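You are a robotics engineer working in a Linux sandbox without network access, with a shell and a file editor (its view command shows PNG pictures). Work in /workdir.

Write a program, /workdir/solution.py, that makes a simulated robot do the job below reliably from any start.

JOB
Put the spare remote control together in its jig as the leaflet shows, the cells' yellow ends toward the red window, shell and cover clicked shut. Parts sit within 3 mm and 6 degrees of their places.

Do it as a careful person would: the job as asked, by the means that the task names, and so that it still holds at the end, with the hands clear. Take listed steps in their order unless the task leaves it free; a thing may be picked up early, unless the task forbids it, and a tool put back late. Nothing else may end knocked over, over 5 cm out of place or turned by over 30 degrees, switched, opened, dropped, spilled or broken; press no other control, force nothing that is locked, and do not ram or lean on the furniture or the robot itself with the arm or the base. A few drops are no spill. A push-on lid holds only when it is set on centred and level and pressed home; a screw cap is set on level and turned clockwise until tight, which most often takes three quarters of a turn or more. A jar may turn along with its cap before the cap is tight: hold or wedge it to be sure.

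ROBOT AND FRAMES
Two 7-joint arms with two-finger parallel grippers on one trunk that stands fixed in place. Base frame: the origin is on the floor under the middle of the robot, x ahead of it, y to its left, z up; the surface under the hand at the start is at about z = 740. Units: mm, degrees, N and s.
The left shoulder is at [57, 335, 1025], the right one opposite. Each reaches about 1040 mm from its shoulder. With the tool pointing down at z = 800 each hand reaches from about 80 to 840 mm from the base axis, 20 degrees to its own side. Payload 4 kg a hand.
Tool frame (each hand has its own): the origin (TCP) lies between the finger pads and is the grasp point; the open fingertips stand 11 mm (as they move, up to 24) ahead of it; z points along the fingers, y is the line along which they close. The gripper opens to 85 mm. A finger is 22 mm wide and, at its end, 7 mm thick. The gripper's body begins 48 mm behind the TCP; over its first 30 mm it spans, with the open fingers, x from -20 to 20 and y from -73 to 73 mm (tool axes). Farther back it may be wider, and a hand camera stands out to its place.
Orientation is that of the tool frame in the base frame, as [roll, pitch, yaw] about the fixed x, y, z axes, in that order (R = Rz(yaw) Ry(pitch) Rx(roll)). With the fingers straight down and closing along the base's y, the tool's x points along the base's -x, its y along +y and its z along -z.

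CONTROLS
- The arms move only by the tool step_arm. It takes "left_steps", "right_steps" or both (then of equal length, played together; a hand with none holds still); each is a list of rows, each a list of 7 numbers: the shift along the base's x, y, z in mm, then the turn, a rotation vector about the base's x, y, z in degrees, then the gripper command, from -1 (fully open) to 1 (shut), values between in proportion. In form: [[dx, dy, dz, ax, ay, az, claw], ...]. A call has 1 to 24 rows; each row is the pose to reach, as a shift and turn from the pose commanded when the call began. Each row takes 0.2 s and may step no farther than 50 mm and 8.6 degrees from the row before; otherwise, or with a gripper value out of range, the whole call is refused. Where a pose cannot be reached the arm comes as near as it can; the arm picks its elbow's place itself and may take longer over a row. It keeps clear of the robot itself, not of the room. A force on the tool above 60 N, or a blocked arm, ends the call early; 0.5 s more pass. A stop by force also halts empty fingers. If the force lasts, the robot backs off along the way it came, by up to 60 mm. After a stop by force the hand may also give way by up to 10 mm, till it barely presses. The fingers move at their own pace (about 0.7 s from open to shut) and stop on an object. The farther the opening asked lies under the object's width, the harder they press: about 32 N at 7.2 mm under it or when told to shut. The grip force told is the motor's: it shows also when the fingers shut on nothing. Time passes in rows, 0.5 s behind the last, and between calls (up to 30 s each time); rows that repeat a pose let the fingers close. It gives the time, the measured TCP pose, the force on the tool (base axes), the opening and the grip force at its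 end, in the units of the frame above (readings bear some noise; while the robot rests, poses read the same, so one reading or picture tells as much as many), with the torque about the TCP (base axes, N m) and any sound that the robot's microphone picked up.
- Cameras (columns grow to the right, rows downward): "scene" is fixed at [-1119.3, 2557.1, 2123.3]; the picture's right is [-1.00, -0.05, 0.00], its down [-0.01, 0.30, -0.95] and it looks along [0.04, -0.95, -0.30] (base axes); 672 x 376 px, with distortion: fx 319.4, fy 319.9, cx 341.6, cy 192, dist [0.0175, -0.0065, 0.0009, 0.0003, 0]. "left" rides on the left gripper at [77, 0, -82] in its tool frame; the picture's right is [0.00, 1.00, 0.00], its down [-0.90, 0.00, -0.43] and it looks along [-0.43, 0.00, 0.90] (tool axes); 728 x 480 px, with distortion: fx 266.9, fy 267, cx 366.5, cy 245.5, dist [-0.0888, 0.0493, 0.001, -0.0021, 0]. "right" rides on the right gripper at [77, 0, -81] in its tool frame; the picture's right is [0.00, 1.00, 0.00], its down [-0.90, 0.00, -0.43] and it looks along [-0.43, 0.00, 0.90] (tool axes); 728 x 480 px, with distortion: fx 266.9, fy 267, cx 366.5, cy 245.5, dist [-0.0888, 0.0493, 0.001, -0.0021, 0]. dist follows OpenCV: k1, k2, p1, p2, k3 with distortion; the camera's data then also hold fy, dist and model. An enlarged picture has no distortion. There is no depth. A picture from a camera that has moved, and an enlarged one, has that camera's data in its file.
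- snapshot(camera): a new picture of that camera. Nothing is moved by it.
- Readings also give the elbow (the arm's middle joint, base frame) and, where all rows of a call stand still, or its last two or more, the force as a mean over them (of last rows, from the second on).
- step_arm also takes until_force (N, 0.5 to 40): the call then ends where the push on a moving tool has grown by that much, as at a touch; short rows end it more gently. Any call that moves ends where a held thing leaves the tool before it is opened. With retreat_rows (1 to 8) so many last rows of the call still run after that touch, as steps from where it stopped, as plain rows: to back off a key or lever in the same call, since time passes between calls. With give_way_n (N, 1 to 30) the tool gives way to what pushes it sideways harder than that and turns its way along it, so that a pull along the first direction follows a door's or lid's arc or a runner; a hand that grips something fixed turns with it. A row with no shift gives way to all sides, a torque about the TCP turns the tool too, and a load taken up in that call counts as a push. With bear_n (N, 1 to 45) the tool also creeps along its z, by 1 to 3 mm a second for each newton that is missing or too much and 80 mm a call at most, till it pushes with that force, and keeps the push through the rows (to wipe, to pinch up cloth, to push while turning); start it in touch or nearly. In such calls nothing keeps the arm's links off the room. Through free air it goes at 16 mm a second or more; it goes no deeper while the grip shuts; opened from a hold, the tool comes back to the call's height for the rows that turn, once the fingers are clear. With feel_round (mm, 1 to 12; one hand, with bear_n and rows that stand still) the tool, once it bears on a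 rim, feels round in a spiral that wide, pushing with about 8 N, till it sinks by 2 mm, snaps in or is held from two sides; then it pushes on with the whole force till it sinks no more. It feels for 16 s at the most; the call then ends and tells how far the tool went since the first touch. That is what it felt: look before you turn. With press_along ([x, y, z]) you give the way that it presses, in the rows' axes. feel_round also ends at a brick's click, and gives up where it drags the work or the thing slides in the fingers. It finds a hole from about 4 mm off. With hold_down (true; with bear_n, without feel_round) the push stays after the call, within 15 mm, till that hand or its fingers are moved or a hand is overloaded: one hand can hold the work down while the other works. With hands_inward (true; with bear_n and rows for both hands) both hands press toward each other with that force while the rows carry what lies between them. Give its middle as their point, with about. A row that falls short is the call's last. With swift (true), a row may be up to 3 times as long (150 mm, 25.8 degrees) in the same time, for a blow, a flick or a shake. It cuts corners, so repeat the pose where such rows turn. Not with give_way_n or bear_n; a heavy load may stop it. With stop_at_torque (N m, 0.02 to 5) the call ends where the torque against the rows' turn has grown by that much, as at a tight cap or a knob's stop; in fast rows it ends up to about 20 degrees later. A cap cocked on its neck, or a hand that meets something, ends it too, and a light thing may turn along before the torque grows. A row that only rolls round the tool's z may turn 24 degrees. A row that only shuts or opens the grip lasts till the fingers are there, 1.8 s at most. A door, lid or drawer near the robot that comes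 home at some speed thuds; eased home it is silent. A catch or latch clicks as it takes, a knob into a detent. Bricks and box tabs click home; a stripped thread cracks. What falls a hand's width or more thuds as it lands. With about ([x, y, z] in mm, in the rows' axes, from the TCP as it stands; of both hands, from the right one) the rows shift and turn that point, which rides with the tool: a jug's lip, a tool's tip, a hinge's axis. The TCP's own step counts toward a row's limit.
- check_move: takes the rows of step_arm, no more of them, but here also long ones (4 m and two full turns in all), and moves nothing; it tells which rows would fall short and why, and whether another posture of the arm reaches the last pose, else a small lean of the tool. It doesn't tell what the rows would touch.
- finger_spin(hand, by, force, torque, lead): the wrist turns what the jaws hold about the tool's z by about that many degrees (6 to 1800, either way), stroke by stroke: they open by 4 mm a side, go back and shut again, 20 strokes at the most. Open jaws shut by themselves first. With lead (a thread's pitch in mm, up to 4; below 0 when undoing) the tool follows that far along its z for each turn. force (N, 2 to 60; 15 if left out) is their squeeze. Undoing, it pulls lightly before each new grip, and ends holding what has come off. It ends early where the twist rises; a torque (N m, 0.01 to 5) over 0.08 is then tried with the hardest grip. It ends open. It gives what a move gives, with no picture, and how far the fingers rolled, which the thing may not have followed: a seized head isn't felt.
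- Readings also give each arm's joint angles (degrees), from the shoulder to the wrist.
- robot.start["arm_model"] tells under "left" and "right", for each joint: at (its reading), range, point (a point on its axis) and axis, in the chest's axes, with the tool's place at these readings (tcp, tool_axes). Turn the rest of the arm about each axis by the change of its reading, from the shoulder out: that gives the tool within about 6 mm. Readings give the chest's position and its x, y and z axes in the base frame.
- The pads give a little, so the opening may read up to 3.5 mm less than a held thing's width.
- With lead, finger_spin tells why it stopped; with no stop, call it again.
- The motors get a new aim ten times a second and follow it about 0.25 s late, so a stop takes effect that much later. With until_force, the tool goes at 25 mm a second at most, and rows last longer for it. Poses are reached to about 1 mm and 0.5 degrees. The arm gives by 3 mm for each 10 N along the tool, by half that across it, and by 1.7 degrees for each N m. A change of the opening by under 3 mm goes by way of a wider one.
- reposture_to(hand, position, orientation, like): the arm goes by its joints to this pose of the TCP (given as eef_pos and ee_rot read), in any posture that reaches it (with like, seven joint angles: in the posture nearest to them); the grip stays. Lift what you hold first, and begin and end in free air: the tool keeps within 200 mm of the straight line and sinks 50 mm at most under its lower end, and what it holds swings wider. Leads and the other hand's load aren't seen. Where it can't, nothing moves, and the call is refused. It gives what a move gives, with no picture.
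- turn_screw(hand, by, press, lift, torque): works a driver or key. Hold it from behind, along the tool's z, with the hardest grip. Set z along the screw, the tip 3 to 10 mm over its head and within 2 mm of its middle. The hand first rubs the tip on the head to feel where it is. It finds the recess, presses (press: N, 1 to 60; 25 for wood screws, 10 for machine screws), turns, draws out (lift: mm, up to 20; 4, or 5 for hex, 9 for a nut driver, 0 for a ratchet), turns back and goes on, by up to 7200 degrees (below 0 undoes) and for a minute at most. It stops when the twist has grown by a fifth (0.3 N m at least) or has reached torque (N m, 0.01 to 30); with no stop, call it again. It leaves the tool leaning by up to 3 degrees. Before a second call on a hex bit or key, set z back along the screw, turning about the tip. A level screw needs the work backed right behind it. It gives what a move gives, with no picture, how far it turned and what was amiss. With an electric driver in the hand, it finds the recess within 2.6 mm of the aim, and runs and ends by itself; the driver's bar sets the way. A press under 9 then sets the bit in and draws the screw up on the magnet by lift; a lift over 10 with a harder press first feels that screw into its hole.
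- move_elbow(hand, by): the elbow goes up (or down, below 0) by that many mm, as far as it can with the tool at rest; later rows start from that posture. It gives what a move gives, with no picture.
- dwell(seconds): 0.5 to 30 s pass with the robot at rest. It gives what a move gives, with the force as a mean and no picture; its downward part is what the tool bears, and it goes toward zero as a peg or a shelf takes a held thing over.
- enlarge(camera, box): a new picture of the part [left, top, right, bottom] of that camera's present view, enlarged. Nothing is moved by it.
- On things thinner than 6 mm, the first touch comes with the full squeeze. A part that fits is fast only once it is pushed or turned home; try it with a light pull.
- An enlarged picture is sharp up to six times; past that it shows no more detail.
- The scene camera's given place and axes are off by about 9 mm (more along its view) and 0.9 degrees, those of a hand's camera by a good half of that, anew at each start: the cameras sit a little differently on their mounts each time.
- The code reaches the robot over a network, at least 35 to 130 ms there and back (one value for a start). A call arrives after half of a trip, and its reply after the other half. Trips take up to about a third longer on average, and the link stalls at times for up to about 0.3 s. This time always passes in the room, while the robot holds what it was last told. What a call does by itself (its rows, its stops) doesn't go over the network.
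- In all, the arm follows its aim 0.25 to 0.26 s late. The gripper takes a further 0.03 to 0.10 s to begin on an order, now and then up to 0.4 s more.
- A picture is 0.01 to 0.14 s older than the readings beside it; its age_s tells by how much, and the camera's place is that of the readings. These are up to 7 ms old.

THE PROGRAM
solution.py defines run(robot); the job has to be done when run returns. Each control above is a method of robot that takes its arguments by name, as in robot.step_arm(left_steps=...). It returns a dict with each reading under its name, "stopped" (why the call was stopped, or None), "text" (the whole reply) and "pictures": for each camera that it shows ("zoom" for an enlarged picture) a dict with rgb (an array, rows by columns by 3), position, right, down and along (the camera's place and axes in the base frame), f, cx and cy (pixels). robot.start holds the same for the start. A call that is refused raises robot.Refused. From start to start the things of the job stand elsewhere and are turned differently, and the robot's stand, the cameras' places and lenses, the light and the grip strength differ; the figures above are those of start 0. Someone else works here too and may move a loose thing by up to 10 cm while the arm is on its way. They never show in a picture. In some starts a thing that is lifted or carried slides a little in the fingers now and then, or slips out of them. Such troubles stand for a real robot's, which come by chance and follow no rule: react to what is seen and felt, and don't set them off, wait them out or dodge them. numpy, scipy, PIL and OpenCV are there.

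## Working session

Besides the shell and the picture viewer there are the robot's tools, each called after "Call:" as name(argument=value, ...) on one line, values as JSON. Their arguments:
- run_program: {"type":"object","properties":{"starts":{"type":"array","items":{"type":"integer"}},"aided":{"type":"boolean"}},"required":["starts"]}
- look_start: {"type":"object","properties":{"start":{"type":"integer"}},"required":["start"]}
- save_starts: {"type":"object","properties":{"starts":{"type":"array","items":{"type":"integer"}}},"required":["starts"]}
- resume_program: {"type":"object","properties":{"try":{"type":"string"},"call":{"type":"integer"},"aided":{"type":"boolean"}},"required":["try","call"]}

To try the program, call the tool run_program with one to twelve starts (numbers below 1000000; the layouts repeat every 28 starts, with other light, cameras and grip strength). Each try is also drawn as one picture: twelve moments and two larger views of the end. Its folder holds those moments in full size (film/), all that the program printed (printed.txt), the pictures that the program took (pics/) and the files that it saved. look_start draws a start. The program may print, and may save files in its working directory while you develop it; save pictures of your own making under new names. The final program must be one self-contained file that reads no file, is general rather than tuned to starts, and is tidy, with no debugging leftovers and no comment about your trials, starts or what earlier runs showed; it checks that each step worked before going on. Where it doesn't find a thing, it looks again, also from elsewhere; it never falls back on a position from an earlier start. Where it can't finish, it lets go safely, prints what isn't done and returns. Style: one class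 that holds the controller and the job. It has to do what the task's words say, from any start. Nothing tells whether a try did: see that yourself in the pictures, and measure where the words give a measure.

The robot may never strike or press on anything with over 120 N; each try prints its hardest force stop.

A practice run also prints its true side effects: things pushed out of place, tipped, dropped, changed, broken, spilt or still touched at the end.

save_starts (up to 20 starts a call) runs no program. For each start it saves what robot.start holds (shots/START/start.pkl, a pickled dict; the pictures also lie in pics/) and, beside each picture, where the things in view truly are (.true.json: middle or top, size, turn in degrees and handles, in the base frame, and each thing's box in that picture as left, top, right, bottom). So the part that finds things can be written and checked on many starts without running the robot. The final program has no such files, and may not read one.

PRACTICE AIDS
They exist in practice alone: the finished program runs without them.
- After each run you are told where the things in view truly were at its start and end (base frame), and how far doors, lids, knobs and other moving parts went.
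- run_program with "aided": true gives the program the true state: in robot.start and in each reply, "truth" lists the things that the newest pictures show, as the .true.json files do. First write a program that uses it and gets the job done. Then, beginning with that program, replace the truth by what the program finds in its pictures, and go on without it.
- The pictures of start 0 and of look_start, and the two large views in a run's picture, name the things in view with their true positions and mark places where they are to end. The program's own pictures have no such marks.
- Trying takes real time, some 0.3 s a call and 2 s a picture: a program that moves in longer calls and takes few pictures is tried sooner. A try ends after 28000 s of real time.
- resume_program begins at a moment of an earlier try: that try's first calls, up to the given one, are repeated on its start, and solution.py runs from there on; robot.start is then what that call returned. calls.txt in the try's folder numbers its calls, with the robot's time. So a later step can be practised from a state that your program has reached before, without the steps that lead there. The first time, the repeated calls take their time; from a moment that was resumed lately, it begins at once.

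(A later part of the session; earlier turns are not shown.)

```bash
cd /workdir; wc -l src/*.py; ls tools tmp runs | head -120; cat tools/mk.sh
```

```text
  155 src/a_head.py
  142 src/b_data.py
  215 src/c_motion.py
  261 src/d_see.py
   50 src/dev0.py
   41 src/dev1.py
   18 src/dev2.py
   36 src/dev3.py
   27 src/dev4.py
   45 src/dev5.py
    7 src/dev6.py
  140 src/e_look.py
  101 src/f_plan.py
  140 src/g_handle.py
  198 src/h_job.py
 1576 total
runs:
003_start0
004_start0
005_start0
006_start1
007_start1
007_start6
008_start1
009_start1
010_start12
010_start2
010_start3
010_start4
010_start5
010_start8
011_start0
011_start12
011_start16
011_start20
011_start21
011_start22
011_start26
011_start27
011_start3
011_start4
011_start5
011_start9
012_start1
012_start10
012_start12
012_start15
012_start16
012_start19
012_start23
012_start4
013_start15
014_start2
015_start1
015_start13
015_start24
015_start9
016_start1
017_start1
017_start13
017_start9
018_start1
019_start1
019_start13
019_start24
019_start9
020_start28
020_start30
020_start31
020_start32
020_start33
020_start34
021_start33
022_start33
023_start28
024_start28

tmp:
Tbs.npy
_all.py
a.png
a.py
b.png
c.png
cal.py
cu.pkl
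cu.py
dl.npy
dr.npy
e1.py
j.py
lay.py
m0.png
m1.png
pl.py
states.py
sv.py

tools:
base.py
cal1.py
cal2.py
dev.py
ed.py
fitter.py
geo.py
k1.py
layouts.py
lg.sh
mk.sh
mont.py
pm.py
show.py
state.py
#!/bin/bash
cd /workdir; cat src/[a-h]_*.py "$@" > solution.py; python3 -m py_compile solution.py
```

```bash
cd /workdir; cat src/a_head.py src/b_data.py src/c_motion.py
```

```text
"""Puts the spare remote control together in its jig.

Poses are 4 x 4 matrices, lengths are mm and angles are degrees. Each thing has its own frame:
x runs toward the window end, z is up, and the origin lies in the middle of its underside
(for a cell, on its axis). Things are found by colour and then measured by fitting their edges.
"""
import re
from itertools import product
from types import SimpleNamespace

import cv2
import numpy as np
from numpy.linalg import inv, norm
from scipy.optimize import least_squares
from scipy.spatial.transform import Rotation


def frame(at=(0, 0, 0), yaw=0.0, pitch=0.0, roll=0.0):
    pose = np.eye(4)
    pose[:3, :3] = Rotation.from_euler("xyz", (roll, pitch, yaw), degrees=True).as_matrix()
    pose[:3, 3] = at
    return pose


def twist(step):
    """The pose that a shift and a rotation vector (six numbers) lead to."""
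    pose = np.eye(4)
    pose[:3, :3] = cv2.Rodrigues(np.radians(np.asarray(step[3:], float)))[0]
    pose[:3, 3] = step[:3]
    return pose


def untwist(pose):
    return np.r_[pose[:3, 3], Rotation.from_matrix(pose[:3, :3]).as_rotvec(degrees=True)]


def apply(pose, points):
    return np.asarray(points, float) @ pose[:3, :3].T + pose[:3, 3]


def raised(pose, height):
    return frame((0, 0, height)) @ pose


def heading(vector):
    return np.degrees(np.arctan2(vector[1], vector[0]))


def angle_about(axis, first, second):
    return np.degrees(np.arctan2(axis @ np.cross(first, second), first @ second))


def tilt_of(pose):
    return np.degrees(np.arccos(np.clip(pose[2, 2], -1, 1)))


def loop(*corners):
    return list(zip(corners, corners[1:] + corners[:1]))


def flat(x0, x1, y0, y1, z):
    return loop((x0, y0, z), (x1, y0, z), (x1, y1, z), (x0, y1, z))


def cage(x0, x1, y0, y1, z0, z1):
    posts = [((x, y, z0), (x, y, z1)) for x in (x0, x1) for y in (y0, y1)]
    return flat(x0, x1, y0, y1, z0) + flat(x0, x1, y0, y1, z1) + posts


def ring(x, y, z, radius):
    outer = radius / np.cos(np.pi / 10)
    return loop(*[(x + outer * np.cos(a), y + outer * np.sin(a), z) for a in np.arange(10) * np.pi / 5])


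def both_sides(lines, axis=1):
    """These lines and their mirror images across one axis."""
    flip = np.where(np.arange(3) == axis, -1, 1)
    return lines + [(flip * a, flip * b) for a, b in lines]


def both_boxes(boxes, axis=1):
    mirrored = np.array(boxes, float)
    mirrored[:, 2 * axis:2 * axis + 2] = -mirrored[:, 2 * axis:2 * axis + 2][:, ::-1]
    return list(boxes) + mirrored.tolist()


def corners_of(boxes):
    return np.array([[(x, y, z) for x in box[:2] for y in box[2:4] for z in box[4:]] for box in boxes])


def spread(x0, x1, y0, y1, z0, z1=None, step=7.0):
    """Points that fill a box, or a level rectangle."""
    spans = ((x0, x1), (y0, y1), (z0, z0 if z1 is None else z1))
    axes = [np.linspace(low, high, int(np.ceil((high - low) / step)) + 1) for low, high in spans]
    return np.stack(np.meshgrid(*axes), -1).reshape(-1, 3)


def along(lines, step):
    """Points along these lines, and the lines' directions there."""
    points, ways = [], []
    for a, b in np.array(lines, float):
        count = max(1, int(norm(b - a) / step))
        points.append(a + (np.arange(count)[:, None] + 0.5) / count * (b - a))
        ways.append(np.tile((b - a) / norm(b - a), (count, 1)))
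    return np.vstack(points), np.vstack(ways)


def outline(colour, x0, x1, y0, y1, z, weight=1.0):
    """Patches that tell of a rectangle in this colour with other colours round it."""
    step = (x1 - x0 + y1 - y0) / 12
    inner, outer = [np.vstack([along(flat(x0 - by, x1 + by, y0 - by, y1 + by, z), step)[0] for by in margins])
                    for margins in ((-1, -min(5, 0.4 * (x1 - x0))), (1.5, 5))]
    return [(colour, weight, inner), (colour, -weight, outer)]


def crossed(boxes, points, eye, margin=0.0, beyond=False):
    """Whether a box lies between each point and the eye, or also beyond the point."""
    rays = (eye - points)[:, None]
    rays = np.where(abs(rays) < 1e-9, 1e-9, rays)
    first = (boxes[:, 0::2] - margin - points[:, None]) / rays
    second = (boxes[:, 1::2] + margin - points[:, None]) / rays
    enter, leave = np.minimum(first, second).max(2), np.maximum(first, second).min(2)
    return ((enter < leave) & (enter < 1) & ((leave > 0) | beyond)).any(1)


def shape(boxes, lines, patches, **more):
    """A thing's model: solid boxes (x0, x1, y0, y1, z0, z1), visible edges and coloured patches.

    A patch is a colour, a weight and points. The first one is what the search begins with.
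    """
    boxes = np.array(boxes, float)
    points, ways = along(lines, 2.5)
    low, high = boxes[:, 0::2].min(0), boxes[:, 1::2].max(0)
    more = dict(lines=lines, turns=(0, 180), round=False, level=False, base=3.0, stance=np.eye(4)) | more
    return SimpleNamespace(boxes=boxes, points=points, ways=ways, low=low, high=high, middle=(low + high) / 2,
                           corners=corners_of([np.c_[low, high].ravel()])[0],
                           hull=along(cage(*np.c_[low, high].ravel()), 6)[0], bulk=spread(*np.c_[low, high].ravel()),
                           patches=[(c, w, np.array(p, float)) for c, w, p in patches], **more)


def fallen(model, **turn):
    """The model of a thing that has fallen over. Its stance is the pose of the thing's own frame in it."""
    corners = apply(frame(**turn), model.corners)
    stance = frame(-np.r_[corners.mean(0)[:2], corners[:, 2].min()], **turn)
    boxes = [np.c_[points.min(0), points.max(0)].ravel() for points in apply(stance, corners_of(model.boxes))]
    patches = [(colour, weight, apply(stance, points)) for colour, weight, points in model.patches]
    return shape(boxes, apply(stance, model.lines), patches, turns=(0,), stance=stance)


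def mat(rests, covered_rests=()):
    lines = flat(-120, 120, -125, 125, 5) + [line for rest in rests for line in flat(*rest[:4], rest[5])]
    return shape([(-120, 120, -125, 125, 0, 5), *rests, *covered_rests], lines,
                 outline("blue", -120, 120, -125, 125, 5), turns=(0, 90, 180, 270), level=True, base=0.0)


HANDS = ("left", "right")
UP = np.array([0.0, 0.0, 1.0])
DOWN = frame(pitch=180)     # the tool pointing down, with its camera on the -x side
TABLE_HEIGHT = 740.0        # roughly; it is measured by touch
MOUNT_DOUBT = np.array([5, 5, 12, 0.6, 0.6, 0.6])    # how far a camera may be off its given place
NUDGES = ([(0, 0), (1, 0), (-1, 0)], [(0, 0), (0, 1), (0, -1), (1.8, 0), (-1.8, 0)])    # tried when a part meets a rim

# Each colour's range of log(R / B) and of log(R * B / G^2).
COLOURS = {
    "wood": (0.4, 1.0, -0.3, 0.3), "grey": (-0.45, 0.15, -0.3, 0.3), "pale": (-0.45, 0.36, -0.3, 0.3),
    "blue": (-9, -0.55, -0.9, 0.5), "green": (-1.0, 0.35, -9, -0.42), "yellow": (0.55, 9, -9, -0.35),
    "red": (-0.4, 9, 0.4, 9), "brass": (0.35, 9, -9, -0.2),
}

POST_LINES = (
    loop((74.2, 29.5, 30), (74.2, 34.5, 30), (99, 34.5, 30), (99, 17, 30), (94, 17, 30), (94, 29.5, 30))
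    + loop((74.2, 26.6, 12), (74.2, 34.5, 12), (99, 34.5, 12), (99, 17, 12), (91, 17, 12))[:-1]
    + [((x, y, 12), (x, y, top)) for x, y, top in
       ((74.2, 26.6, 27), (74.2, 34.5, 30), (99, 34.5, 30), (99, 17, 30), (91, 17, 27))])
JIG = shape(
    [(-118, 118, -50, 50, 0, 12)] + both_boxes([(-90, 90, 21.2, 26.4, 12, 16)] + both_boxes(
        [(74.2, 99, 26.6, 34.5, 12, 27), (74.2, 99, 29.5, 34.5, 27, 30),
         (91, 99, 17, 26.6, 12, 27), (94, 99, 17, 29.5, 27, 30)], 0)),
    both_sides(both_sides(POST_LINES, 0) + [((-72, y, 16), (72, y, 16)) for y in (21.2, 26.4)])
    + loop((48, -35.3, 12), (48, -48.2, 12), (69, -41.7, 12)),
    [("yellow", 0.4, [(51, -39, 12), (51, -45, 12), (56, -42, 12), (62, -42, 12)])]
    + outline("grey", -118, 118, -50, 50, 11, 0.6), turns=(0,), level=True, base=0.0)

KEYPAD_MAT = mat(both_boxes([(45, 55, 65, 95, 5, 13)], 0), [(-40, 70, -17, 17, 5, 13), (-85, 85, -100, -60, 5, 13)])
BATTERY_MAT = mat([(43, 67, 65, 95, 5, 26), (45, 85, -18, 18, 5, 12.5), (-90, -40, 65, 95, 5, 9.5)]
                  + [(-81, -49, y - 1.2, y + 1.2, 5, 7.5) for y in (-7.5, -22.5, -67.5, -82.5)])

KEYS = [(x, y) for x in (-46, -28, -10, 8, 26, 46) for y in (-14, 0, 14) if (x, y) != (46, 0)]
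FRONT_SHELL = shape(
    [(-90, 90, -26, 26, 0, 2.3), (-90, -87.8, -26, 26, 0, 7.3), (79.8, 90, -26, 26, 0, 7.3)]
    + both_boxes([(-90, 90, 23.5, 26, 0, 7.3)]),
    cage(-90, 90, -26, 26, 0, 7.3) + flat(-87.8, 79.8, -23.5, 23.5, 2.3) + flat(82, 87.8, -15.8, 15.8, 7.3)
    + [line for x, y in KEYS for line in ring(x + 16, y, 2.3, 4.2)],
    outline("grey", -90, 90, -26, 26, 7) + outline("light", -90, 90, -26, 26, 7, 2), base=13.0)

KEYPAD = shape(
    [(-58, 57, -21.5, 21.5, 6, 7.3)] + [(x - 3, x + 3, y - 3, y + 3, 0, 6) for x, y in KEYS],
    flat(-58, 57, -21.5, 21.5, 7.3) + [line for x, y in KEYS for line in ring(x, y, 7.5, 2.3)],
    outline("grey", -58, 57, -21.5, 21.5, 7.3) + outline("light", -58, 57, -21.5, 21.5, 7.3, 2), base=13.0)

BOARD = shape(
    [(-82.5, 82.5, -22.5, 22.5, 0, 1.6), (-7.6, 7.6, -5.8, 5.8, 1.6, 13.6)],
    flat(-82.5, 82.5, -22.5, 22.5, 1.6) + cage(-7.6, 7.6, -5.8, 5.8, 1.6, 13.6) + flat(27, 45, -3.8, 3.8, 3),
    outline("green", -82.5, 82.5, -22.5, 22.5, 1.6), base=10.0)

WINDOW = shape([(-2.4, 2.4, -15, 15, 0, 21)], cage(-2.4, 2.4, -15, 15, 0, 21),
               [("red", 1, spread(0, 0, -14, 14, 2, 20))]
               + [("red", -0.5, outline("red", -2.4, 2.4, -15, 15, z)[1][2]) for z in (0, 21)], turns=(0,), base=5.0)

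BACK_SHELL = shape(
    [(-32, 90, -26, 26, 0, 19.3), (-90, -32, -26, 26, 0, 2), (-90, -87.8, -23.2, 23.2, 0, 16.5),
     (-81, -35.5, -1.1, 1.1, 0, 8.8)] + both_boxes([(-90, -32, 17.5, 26, 0, 12.3)]),
    flat(-30, 90, -26, 26, 19.3) + flat(-90, 90, -26, 26, 0) + flat(-5.3, 45, -15.2, 15.2, 19.4)
    + both_sides([((-88, 26, 12.3), (-32, 26, 12.3)), ((90, 26, 0), (90, 26, 19.3))])
    + [((-90, -23, 16.5), (-90, 23, 16.5))],
    outline("grey", -90, 90, -26, 26, 14)
    + [("light", 1.5, spread(-2, 42, -13, 13, 19.3)), ("light", -1.5, spread(52, 85, -20, 20, 19.3))])

COILS = [(x, side * 8.8 + radius * np.cos(a), 7 + radius * np.sin(a))
         for side in (-1, 1) for x, radius in ((-0.5, 3.2), (0.7, 2.7), (1.9, 2.2)) for a in (0, 0.8, 1.6, 2.4, 3.2)]
SPRING = shape(
    [(-2.5, -1.7, -15.5, 15.5, 0, 13.5)] + both_boxes([(-1.7, 0.3, 5.3, 12.3, 3.5, 10.5)]),
    cage(-2.5, -1.7, -15.5, 15.5, 0, 13.5),
    [("odd", 0.4, COILS), ("grey", 0.4, COILS), ("odd", -0.4, outline("odd", -3.5, 4, -16.5, 16.5, 7)[1][2]),
     ("brass", 0.6, np.vstack([spread(-2.1, -2.1, -15, 15, 12, 13.2, 3), spread(-2.1, -2.1, -3, 3, 0.6, 10, 3),
                               spread(-2.1, -2.1, -15, 15, 0.6, 0.6, 3)])),
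     ("brass", -0.6, along(cage(-3.3, -0.9, -16.5, 16.5, -1, 14.5), 2)[0])])

CELL = shape(
    [(-24.5, 24.2, -7, 7, -7, 7)],
    both_sides([((-24, 7, 0), (24, 7, 0))])
    + [((x, 7 * np.cos(a), 7 * np.sin(a)), (x, 7 * np.cos(a + 0.4), 7 * np.sin(a + 0.4)))
       for x in (-24.5, 9.8, 24.2) for a in np.arange(0.17, 2.6, 0.4)],
    [("yellow", 0.5, spread(11, 23, -5.5, 5.5, 0, step=4)), ("green", 0.5, spread(-23, 8, -5.5, 5.5, 0, step=4)),
     ("yellow", -0.5, outline("yellow", 8, 25.5, -7, 7, 0)[1][2]),
     ("green", -0.5, outline("green", -24.5, 12, -7, 7, 0)[1][2])], turns=(0,), round=True, base=9.0)

COVER = shape(
    [(-30, 30, -26, 26, 5, 7)] + both_boxes([(-30, 30, 24, 26, 0, 7)]),
    flat(-30, 30, -26, 26, 7) + both_sides([((-30, 26, 0), (30, 26, 0))])
    + [((x, y, 0), (x, y, 7)) for x in (-30, 30) for y in (-26, 26)],
    outline("grey", -30, 30, -26, 26, 6) + outline("light", -30, 30, -26, 26, 6, -0.5), turns=(0, 90))

LEAFLET_FOOT = np.vstack([spread(-205, 205, y, y, 1.3 * y, step=25) for y in (4, 12)])
LEAFLET_ENDS = np.vstack([spread(x, x, 0, 14, 0) for x in (-228, -216, 216, 228)])
LEAFLET = shape(
    [(-210, 210, y, 193, 0, 1.45 * y + 30) for y in range(0, 180, 12)], flat(-210, 210, 0, 193, 0),
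    [("pale", 1, LEAFLET_FOOT), ("pale", -0.7, spread(-205, 205, -12, -5, 0, step=30)), ("pale", -0.3, LEAFLET_ENDS),
     ("light", 1, LEAFLET_FOOT), ("light", -1, LEAFLET_ENDS)],
    turns=(0,), level=True, base=0.0)

# In the order in which they are sought: what is found is blanked out for those that follow.
MODELS = {
    "jig": JIG, "leaflet": LEAFLET, "front shell": FRONT_SHELL, "back shell": BACK_SHELL, "keypad": KEYPAD,
    "board": BOARD, "cover": COVER, "first cell": CELL, "second cell": CELL, "window": WINDOW, "spring": SPRING,
    "keypad mat": KEYPAD_MAT, "battery mat": BATTERY_MAT,
}
FALLEN = {"window": [fallen(WINDOW, pitch=90)], "spring": [fallen(SPRING, pitch=90), fallen(SPRING, pitch=-90)]}


def part(host, seat, grips, spare, depth, **more):
    """How a part is fitted: the thing it goes into, its place in that thing's frame, and how it is held.

    A grip is the direction of the pads, the place of the fingertips on the part, and its width there;
    a spare grip serves only to bring the part nearer. Depth is how far above its place the part can
    first touch anything, and drop how far above it the fingers have to let go. A shove is the direction
    along x and the height in which the part is slid against a wall on its way down.
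    """
    grips, spare = [[SimpleNamespace(turn=turn, at=np.array(at, float), width=width, cost=cost)
                     for turn, at, width in kind] for kind, cost in ((grips, 0), (spare, 3))]
    more = dict(turns=(0,), slides=(0,), squeeze=10.0, drop=0.0, shove=(0, 0), presses=(), clicks=False, force=15.0) | more
    return SimpleNamespace(host=host, seat=frame(seat), grips=grips, spare=spare, depth=depth, **more)


def cell(side, drop):
    return part("back shell", (-57.3, side * 8.8, 9), [(0, (0, 0, -2.5), 14)], [(90, (0.4, 0, -4), 49.8)], 17.5,
                slides=(0, -8, 8, -15, 15), drop=drop, shove=(1, 15), presses=[(0, 0, 7)], clicks=True)


# In the order of the leaflet.
PARTS = {
    "front shell": part("jig", (0, 0, 16.4), [(0, (0, 0, 0.8), 52)], [], 14, slides=(0, -20, 20, -45, 45)),
    "keypad": part("front shell", (16, 0, -3.7), [(0, (0, 0, 2.5), 43)], [], 11, slides=(0, -15, 15, -35, 35),
                   drop=8.8, squeeze=5.0, presses=[(0, 0, 7.3)]),
    "board": part("front shell", (-4, 0, 3.8), [(0, (0, 0, 4), 11.6), (90, (0, 0, 4), 15.2)], [], 4,
                  presses=[(0, 0, 13.6)]),
    "window": part("front shell", (85, 0, 2.3), [(90, (0, 0, 11), 4.8)], [(0, (0, 0, 10), 30)], 5, turns=(0, 180),
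                   presses=[(0, 0, 21)]),
    "back shell": part("front shell", (0, 0, 7.3), [(0, (8, 0, 5), 52)], [(90, (-88.9, 0, 9.8), 2.2)], 16,
                       slides=(0, -20, 20, 40), presses=[(0, 0, 19.3), (60, 0, 19.3)], clicks=True, force=35.0),
    "spring": part("back shell", (-85.2, 0, 2), [(90, (0, 0, 6.5), 4.9)], [(0, (-2.1, 0, 5), 31)], 15, drop=8.3,
                   shove=(-1, 8.3)),
    "first cell": cell(1, 6.3),
    "second cell": cell(-1, 9.7),
    "cover": part("back shell", (-60, 0, 12.3), [(0, (0, 0, 1.5), 52)], [(90, (0, 0, 1.5), 60)], 7, turns=(0, 180),
                  slides=(0, -12, 12), presses=[(0, 0, 7)], clicks=True, force=35.0),
}
class Setback(Exception):
    """A step did not go as planned and has to be tried again."""


class RemoteAssembly:
    """Controls the two arms and does the job."""

    def __init__(self, robot):
        self.robot = robot
        self.now = robot.start
        self.claw = dict.fromkeys(HANDS, -1.0)
        self.aim = {hand: self.tool(hand) for hand in HANDS}    # the poses last commanded
        self.table = TABLE_HEIGHT
        self.lens, self.balance, self.mount, self.arm = {}, {}, {}, {}
        for hand in HANDS:
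            picture = robot.start["pictures"][hand]
            camera = frame(picture["position"])
            axes = np.column_stack([picture["right"], picture["down"], picture["along"]])
            camera[:3, :3] = Rotation.from_matrix(axes).as_matrix()
            self.mount[hand] = inv(self.tool(hand)) @ camera
            self.lens[hand], self.balance[hand] = picture, self.white_balance(picture["rgb"])
            model = robot.start["arm_model"][hand]
            joints = np.array(model["point"])
            self.arm[hand] = SimpleNamespace(
                shoulder=np.r_[joints[0, :2], joints[1, 2]] + robot.start["chest position"],
                upper=norm(joints[3] - joints[1]), fore=norm(joints[5] - joints[3]),
                wrist=norm(model["tcp"] - joints[5]), sense=-np.sign(model["axis"][0][2]))
        self.active = "right"    # the hand at work; the other one is parked
        self.bench = np.inf, -np.inf    # the span of y that the bench is known to cover; a wall may follow
        self.things = {}     # where each thing was last measured
        self.held = None
        self.fitted = []
        self.clicks = 0      # snaps heard, less those heard to come undone

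    # ------------------------------------------------------------------ moving

    def tool(self, hand):
        roll, pitch, yaw = self.now[hand + "_ee_rot"]
        return frame(self.now[hand + "_eef_pos"], yaw, pitch, roll)

    def gap(self, hand):
        return self.now[hand + "_finger_gap"]

    @staticmethod
    def tip(gap):
        """How far the fingertips stand ahead of the TCP at this opening."""
        return np.sqrt(57.15 ** 2 - (gap / 2 - 5.4) ** 2) - 32.6

    def posture(self, hand, pose):
        """Joint angles that reach the pose with the elbow up, and the length the arm has to spare."""
        arm, along = self.arm[hand], pose[:3, 2]
        wrist = pose[:3, 3] - arm.wrist * along - arm.shoulder
        spare = arm.upper + arm.fore - norm(wrist)
        span = min(norm(wrist), arm.upper + arm.fore - 0.1)
        bend = np.arccos((span ** 2 - arm.upper ** 2 - arm.fore ** 2) / (2 * arm.upper * arm.fore))
        lift = np.arccos(wrist[2] / norm(wrist)) - np.arcsin(arm.fore * np.sin(bend) / span)
        out = np.r_[wrist[:2], 0] / norm(wrist[:2])
        forearm = np.sin(lift + bend) * out + np.cos(lift + bend) * UP
        hinge = np.cross(forearm, along)
        return np.array([
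            -arm.sense * heading(out), np.degrees(lift), 0, np.degrees(bend),
            arm.sense * angle_about(forearm, np.cross(UP, out), hinge),
            np.degrees(np.arccos(np.clip(forearm @ along, -1, 1))),
            arm.sense * angle_about(along, -hinge, pose[:3, 1])]), spare

    def reaches(self, hand, *poses):
        for pose in poses:
            angles, spare = self.posture(hand, pose)
            if (spare < 9 or angles[3] > 135 or abs(angles[4]) > 70 or not 14 < angles[5] < 108
                    or abs(angles[6]) > 158):
                return False
        return True

    def strain(self, hand, pose):
        """A cost for poses near full stretch, where the arm is less exact."""
        return (max(0, 45 - self.posture(hand, pose)[1]) / 16) ** 2

    def line(self, hand, start, goal, stride):
        """Poses along a straight line, rolling the way round that the wrist allows."""
        lean = np.cross(start[:3, 2], goal[:3, 2])
        lean *= np.degrees(np.arctan2(norm(lean), start[:3, 2] @ goal[:3, 2])) / (norm(lean) + 1e-12)
        leaned = twist(np.r_[0, 0, 0, lean])[:3, :3] @ start[:3, 0]
        roll = angle_about(goal[:3, 2], leaned, goal[:3, 0])
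        wrist_turn = self.posture(hand, goal)[0][6] - self.posture(hand, start)[0][6]
        roll += 360 * round((self.arm[hand].sense * wrist_turn - roll) / 360)
        shift = goal[:3, 3] - start[:3, 3]
        count = int(max(norm(shift) / stride, np.hypot(roll, norm(lean)) / 8.2)) + 1
        poses = []
        for part in np.arange(1, count + 1) / count:
            pose = twist(np.r_[0, 0, 0, lean * part]) @ start @ frame(yaw=roll * part)
            pose[:3, 3] = start[:3, 3] + shift * part
            poses.append(pose)
        return poses

    def step(self, hand, poses, **options):
        """Plays these poses as rows. Tells whether they were ended by the touch asked for."""
        aim = self.aim[hand]
        rows = [[*(pose - aim)[:3, 3].tolist(), *untwist(pose @ inv(aim))[3:].tolist(), self.claw[hand]]
                for pose in poses]
        return self.heed(hand, poses[-1], self.robot.step_arm(**{hand + "_steps": rows}, **options))

    def heed(self, hand, aim, reply):
        """Takes in the reply to a move. Any stop but a touch that was asked for is a setback."""
        self.now, stopped, held = reply, reply["stopped"], self.held
        self.aim[hand] = self.tool(hand) if stopped else aim
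        sounds = " ".join(re.findall(r"heard:(.*)", reply["text"]))
        self.clicks += sounds.count("snap") - sounds.count("pop")
        if held and self.gap(held.hand) < held.gap - min(3, 0.6 * held.gap):
            pose, self.held = self.tool(held.hand) @ held.pose, None
            self.things[held.name] = raised(pose, -self.height_over_support(held.name, pose))
            raise Setback("it slipped from the fingers")
        if stopped and "as much as was asked" not in stopped:
            raise Setback(stopped)
        return bool(stopped)

    def glide(self, hand, *goals, stride=45.0, **options):
        """Moves through these poses in straight lines. The arm's aim is in whole millimetres."""
        poses = [self.aim[hand]]
        for goal in goals:
            if norm(untwist(inv(poses[-1]) @ goal)) > 2.5 or len(goals) == 1:
                poses += self.line(hand, poses[-1], frame(np.round(goal[:3, 3]) - goal[:3, 3]) @ goal, stride)
        return any(self.step(hand, poses[first:first + 24], **options) for first in range(1, len(poses), 24))

    def repose(self, hand, pose):
        """Goes to the pose by the joints, ending with the elbow up; in parts if it can't be done at once."""
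        pose = frame(np.round(pose[:3, 3]) - pose[:3, 3]) @ pose
        orientation = Rotation.from_matrix(pose[:3, :3]).as_euler("xyz", degrees=True)
        try:
            self.heed(hand, pose, self.robot.reposture_to(
                hand=hand, position=pose[:3, 3].tolist(), orientation=orientation.tolist(),
                like=self.posture(hand, pose)[0].tolist()))
        except self.robot.Refused:
            way = self.line(hand, self.aim[hand], pose, 45)
            self.note('refused', len(way))  #dev
            if len(way) <= 8:
                self.step(hand, way)
            else:
                self.repose(hand, way[len(way) // 2])
                self.repose(hand, pose)

    def set_gap(self, hand, gap, wait=3):
        self.claw[hand] = float(np.clip(1 - gap / 42.5, -1, 1))
        if wait:
            self.step(hand, [self.aim[hand]] * wait)

    def within_reach(self, hand, pose):
        """The pose, drawn in toward the shoulder as far as the arm needs."""
        inward = np.r_[(self.arm[hand].shoulder - pose[:3, 3])[:2], 0]
        while self.posture(hand, pose)[1] < 6:
            pose = frame(2 * inward / norm(inward)) @ pose
        return pose

    def routes(self, hand, start, goal):
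        """Ways to a pose, the plainest first. The wrist rolls on the spot between a way's two legs."""
        def rolled(pose, like):
            turn = self.posture(hand, like)[0][6] - self.posture(hand, pose)[0][6]
            return pose @ frame(yaw=self.arm[hand].sense * turn)

        for height in (0, 95, 140):
            first, last = [self.within_reach(hand, raised(pose, max(0, self.table + height - pose[2, 3])))
                           for pose in (start, goal)]
            if abs(self.posture(hand, start)[0][6] - self.posture(hand, goal)[0][6]) < 35:
                yield [first, last, goal], []
            middle = (first[:3, 3] + last[:3, 3]) / 2
            hub = frame((min(middle[0] - 60, 560), max(middle[1], self.bench[0] + 170), middle[2])) @ DOWN
            for spot in (first, last) + (hub,) * (height > 0):
                yield [first, rolled(spot, first)], [rolled(spot, last), last, goal]

    def room_along(self, hand, poses, body, obstacles):
        """The least clearance on the way through these poses."""
        way = [pose for a, b in zip(poses, poses[1:]) for pose in self.line(hand, a, b, 20)]
        if min(self.posture(hand, pose)[1] for pose in way) < 1:
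            return -np.inf
        return min(self.clearance(apply(pose, body), obstacles) for pose in way)

    def travel(self, hand, goal):
        """Goes to a pose through free air. Long rolls go by the joints, as rows would swing the elbow out."""
        self.use(hand)
        start, obstacles = self.tool(hand), self.obstacles(hand)
        body = self.hand_points(max(self.gap(hand), 42.5 * (1 - self.claw[hand])))
        if self.held:
            body = np.vstack([body, apply(self.held.pose, MODELS[self.held.name].hull)])
        wanted = min(15, *[self.clearance(apply(pose, body), obstacles) - 2 for pose in (start, goal)])
        best, most = None, -np.inf
        for there, on in self.routes(hand, start, goal):
            room = self.room_along(hand, [start] + there + on, body, obstacles)
            if room > most:
                best, most = (there, on), room
            if room >= wanted:
                break
        if most < min(wanted, 2):
            raise Setback("there is no free way for the hand")
        stride = 25 if self.held else 45
        self.glide(hand, *best[0], stride=stride)
        if best[1]:
            self.repose(hand, best[1][0])
            self.glide(hand, *best[1][1:], stride=stride)
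        if abs(self.now[hand + "_joint angles"][2]) > 16:
            self.repose(hand, goal)

    def rest_pose(self, hand):
        x, y, _ = self.arm[hand].shoulder
        return frame((x + 300, max(1.35 * y, self.bench[0] + 130), self.table + 200), -90) @ DOWN

    def use(self, hand):
        """Makes room for this hand by parking the other."""
        if self.active != hand:
            self.park(self.active)
        self.active = hand

    def park(self, hand):
        """Takes the hand back to its side."""
        rest, turn = self.rest_pose(hand), self.now[hand + "_joint angles"][6]
        self.travel(hand, rest @ frame(yaw=self.arm[hand].sense * (turn - self.posture(hand, rest)[0][6])))
```

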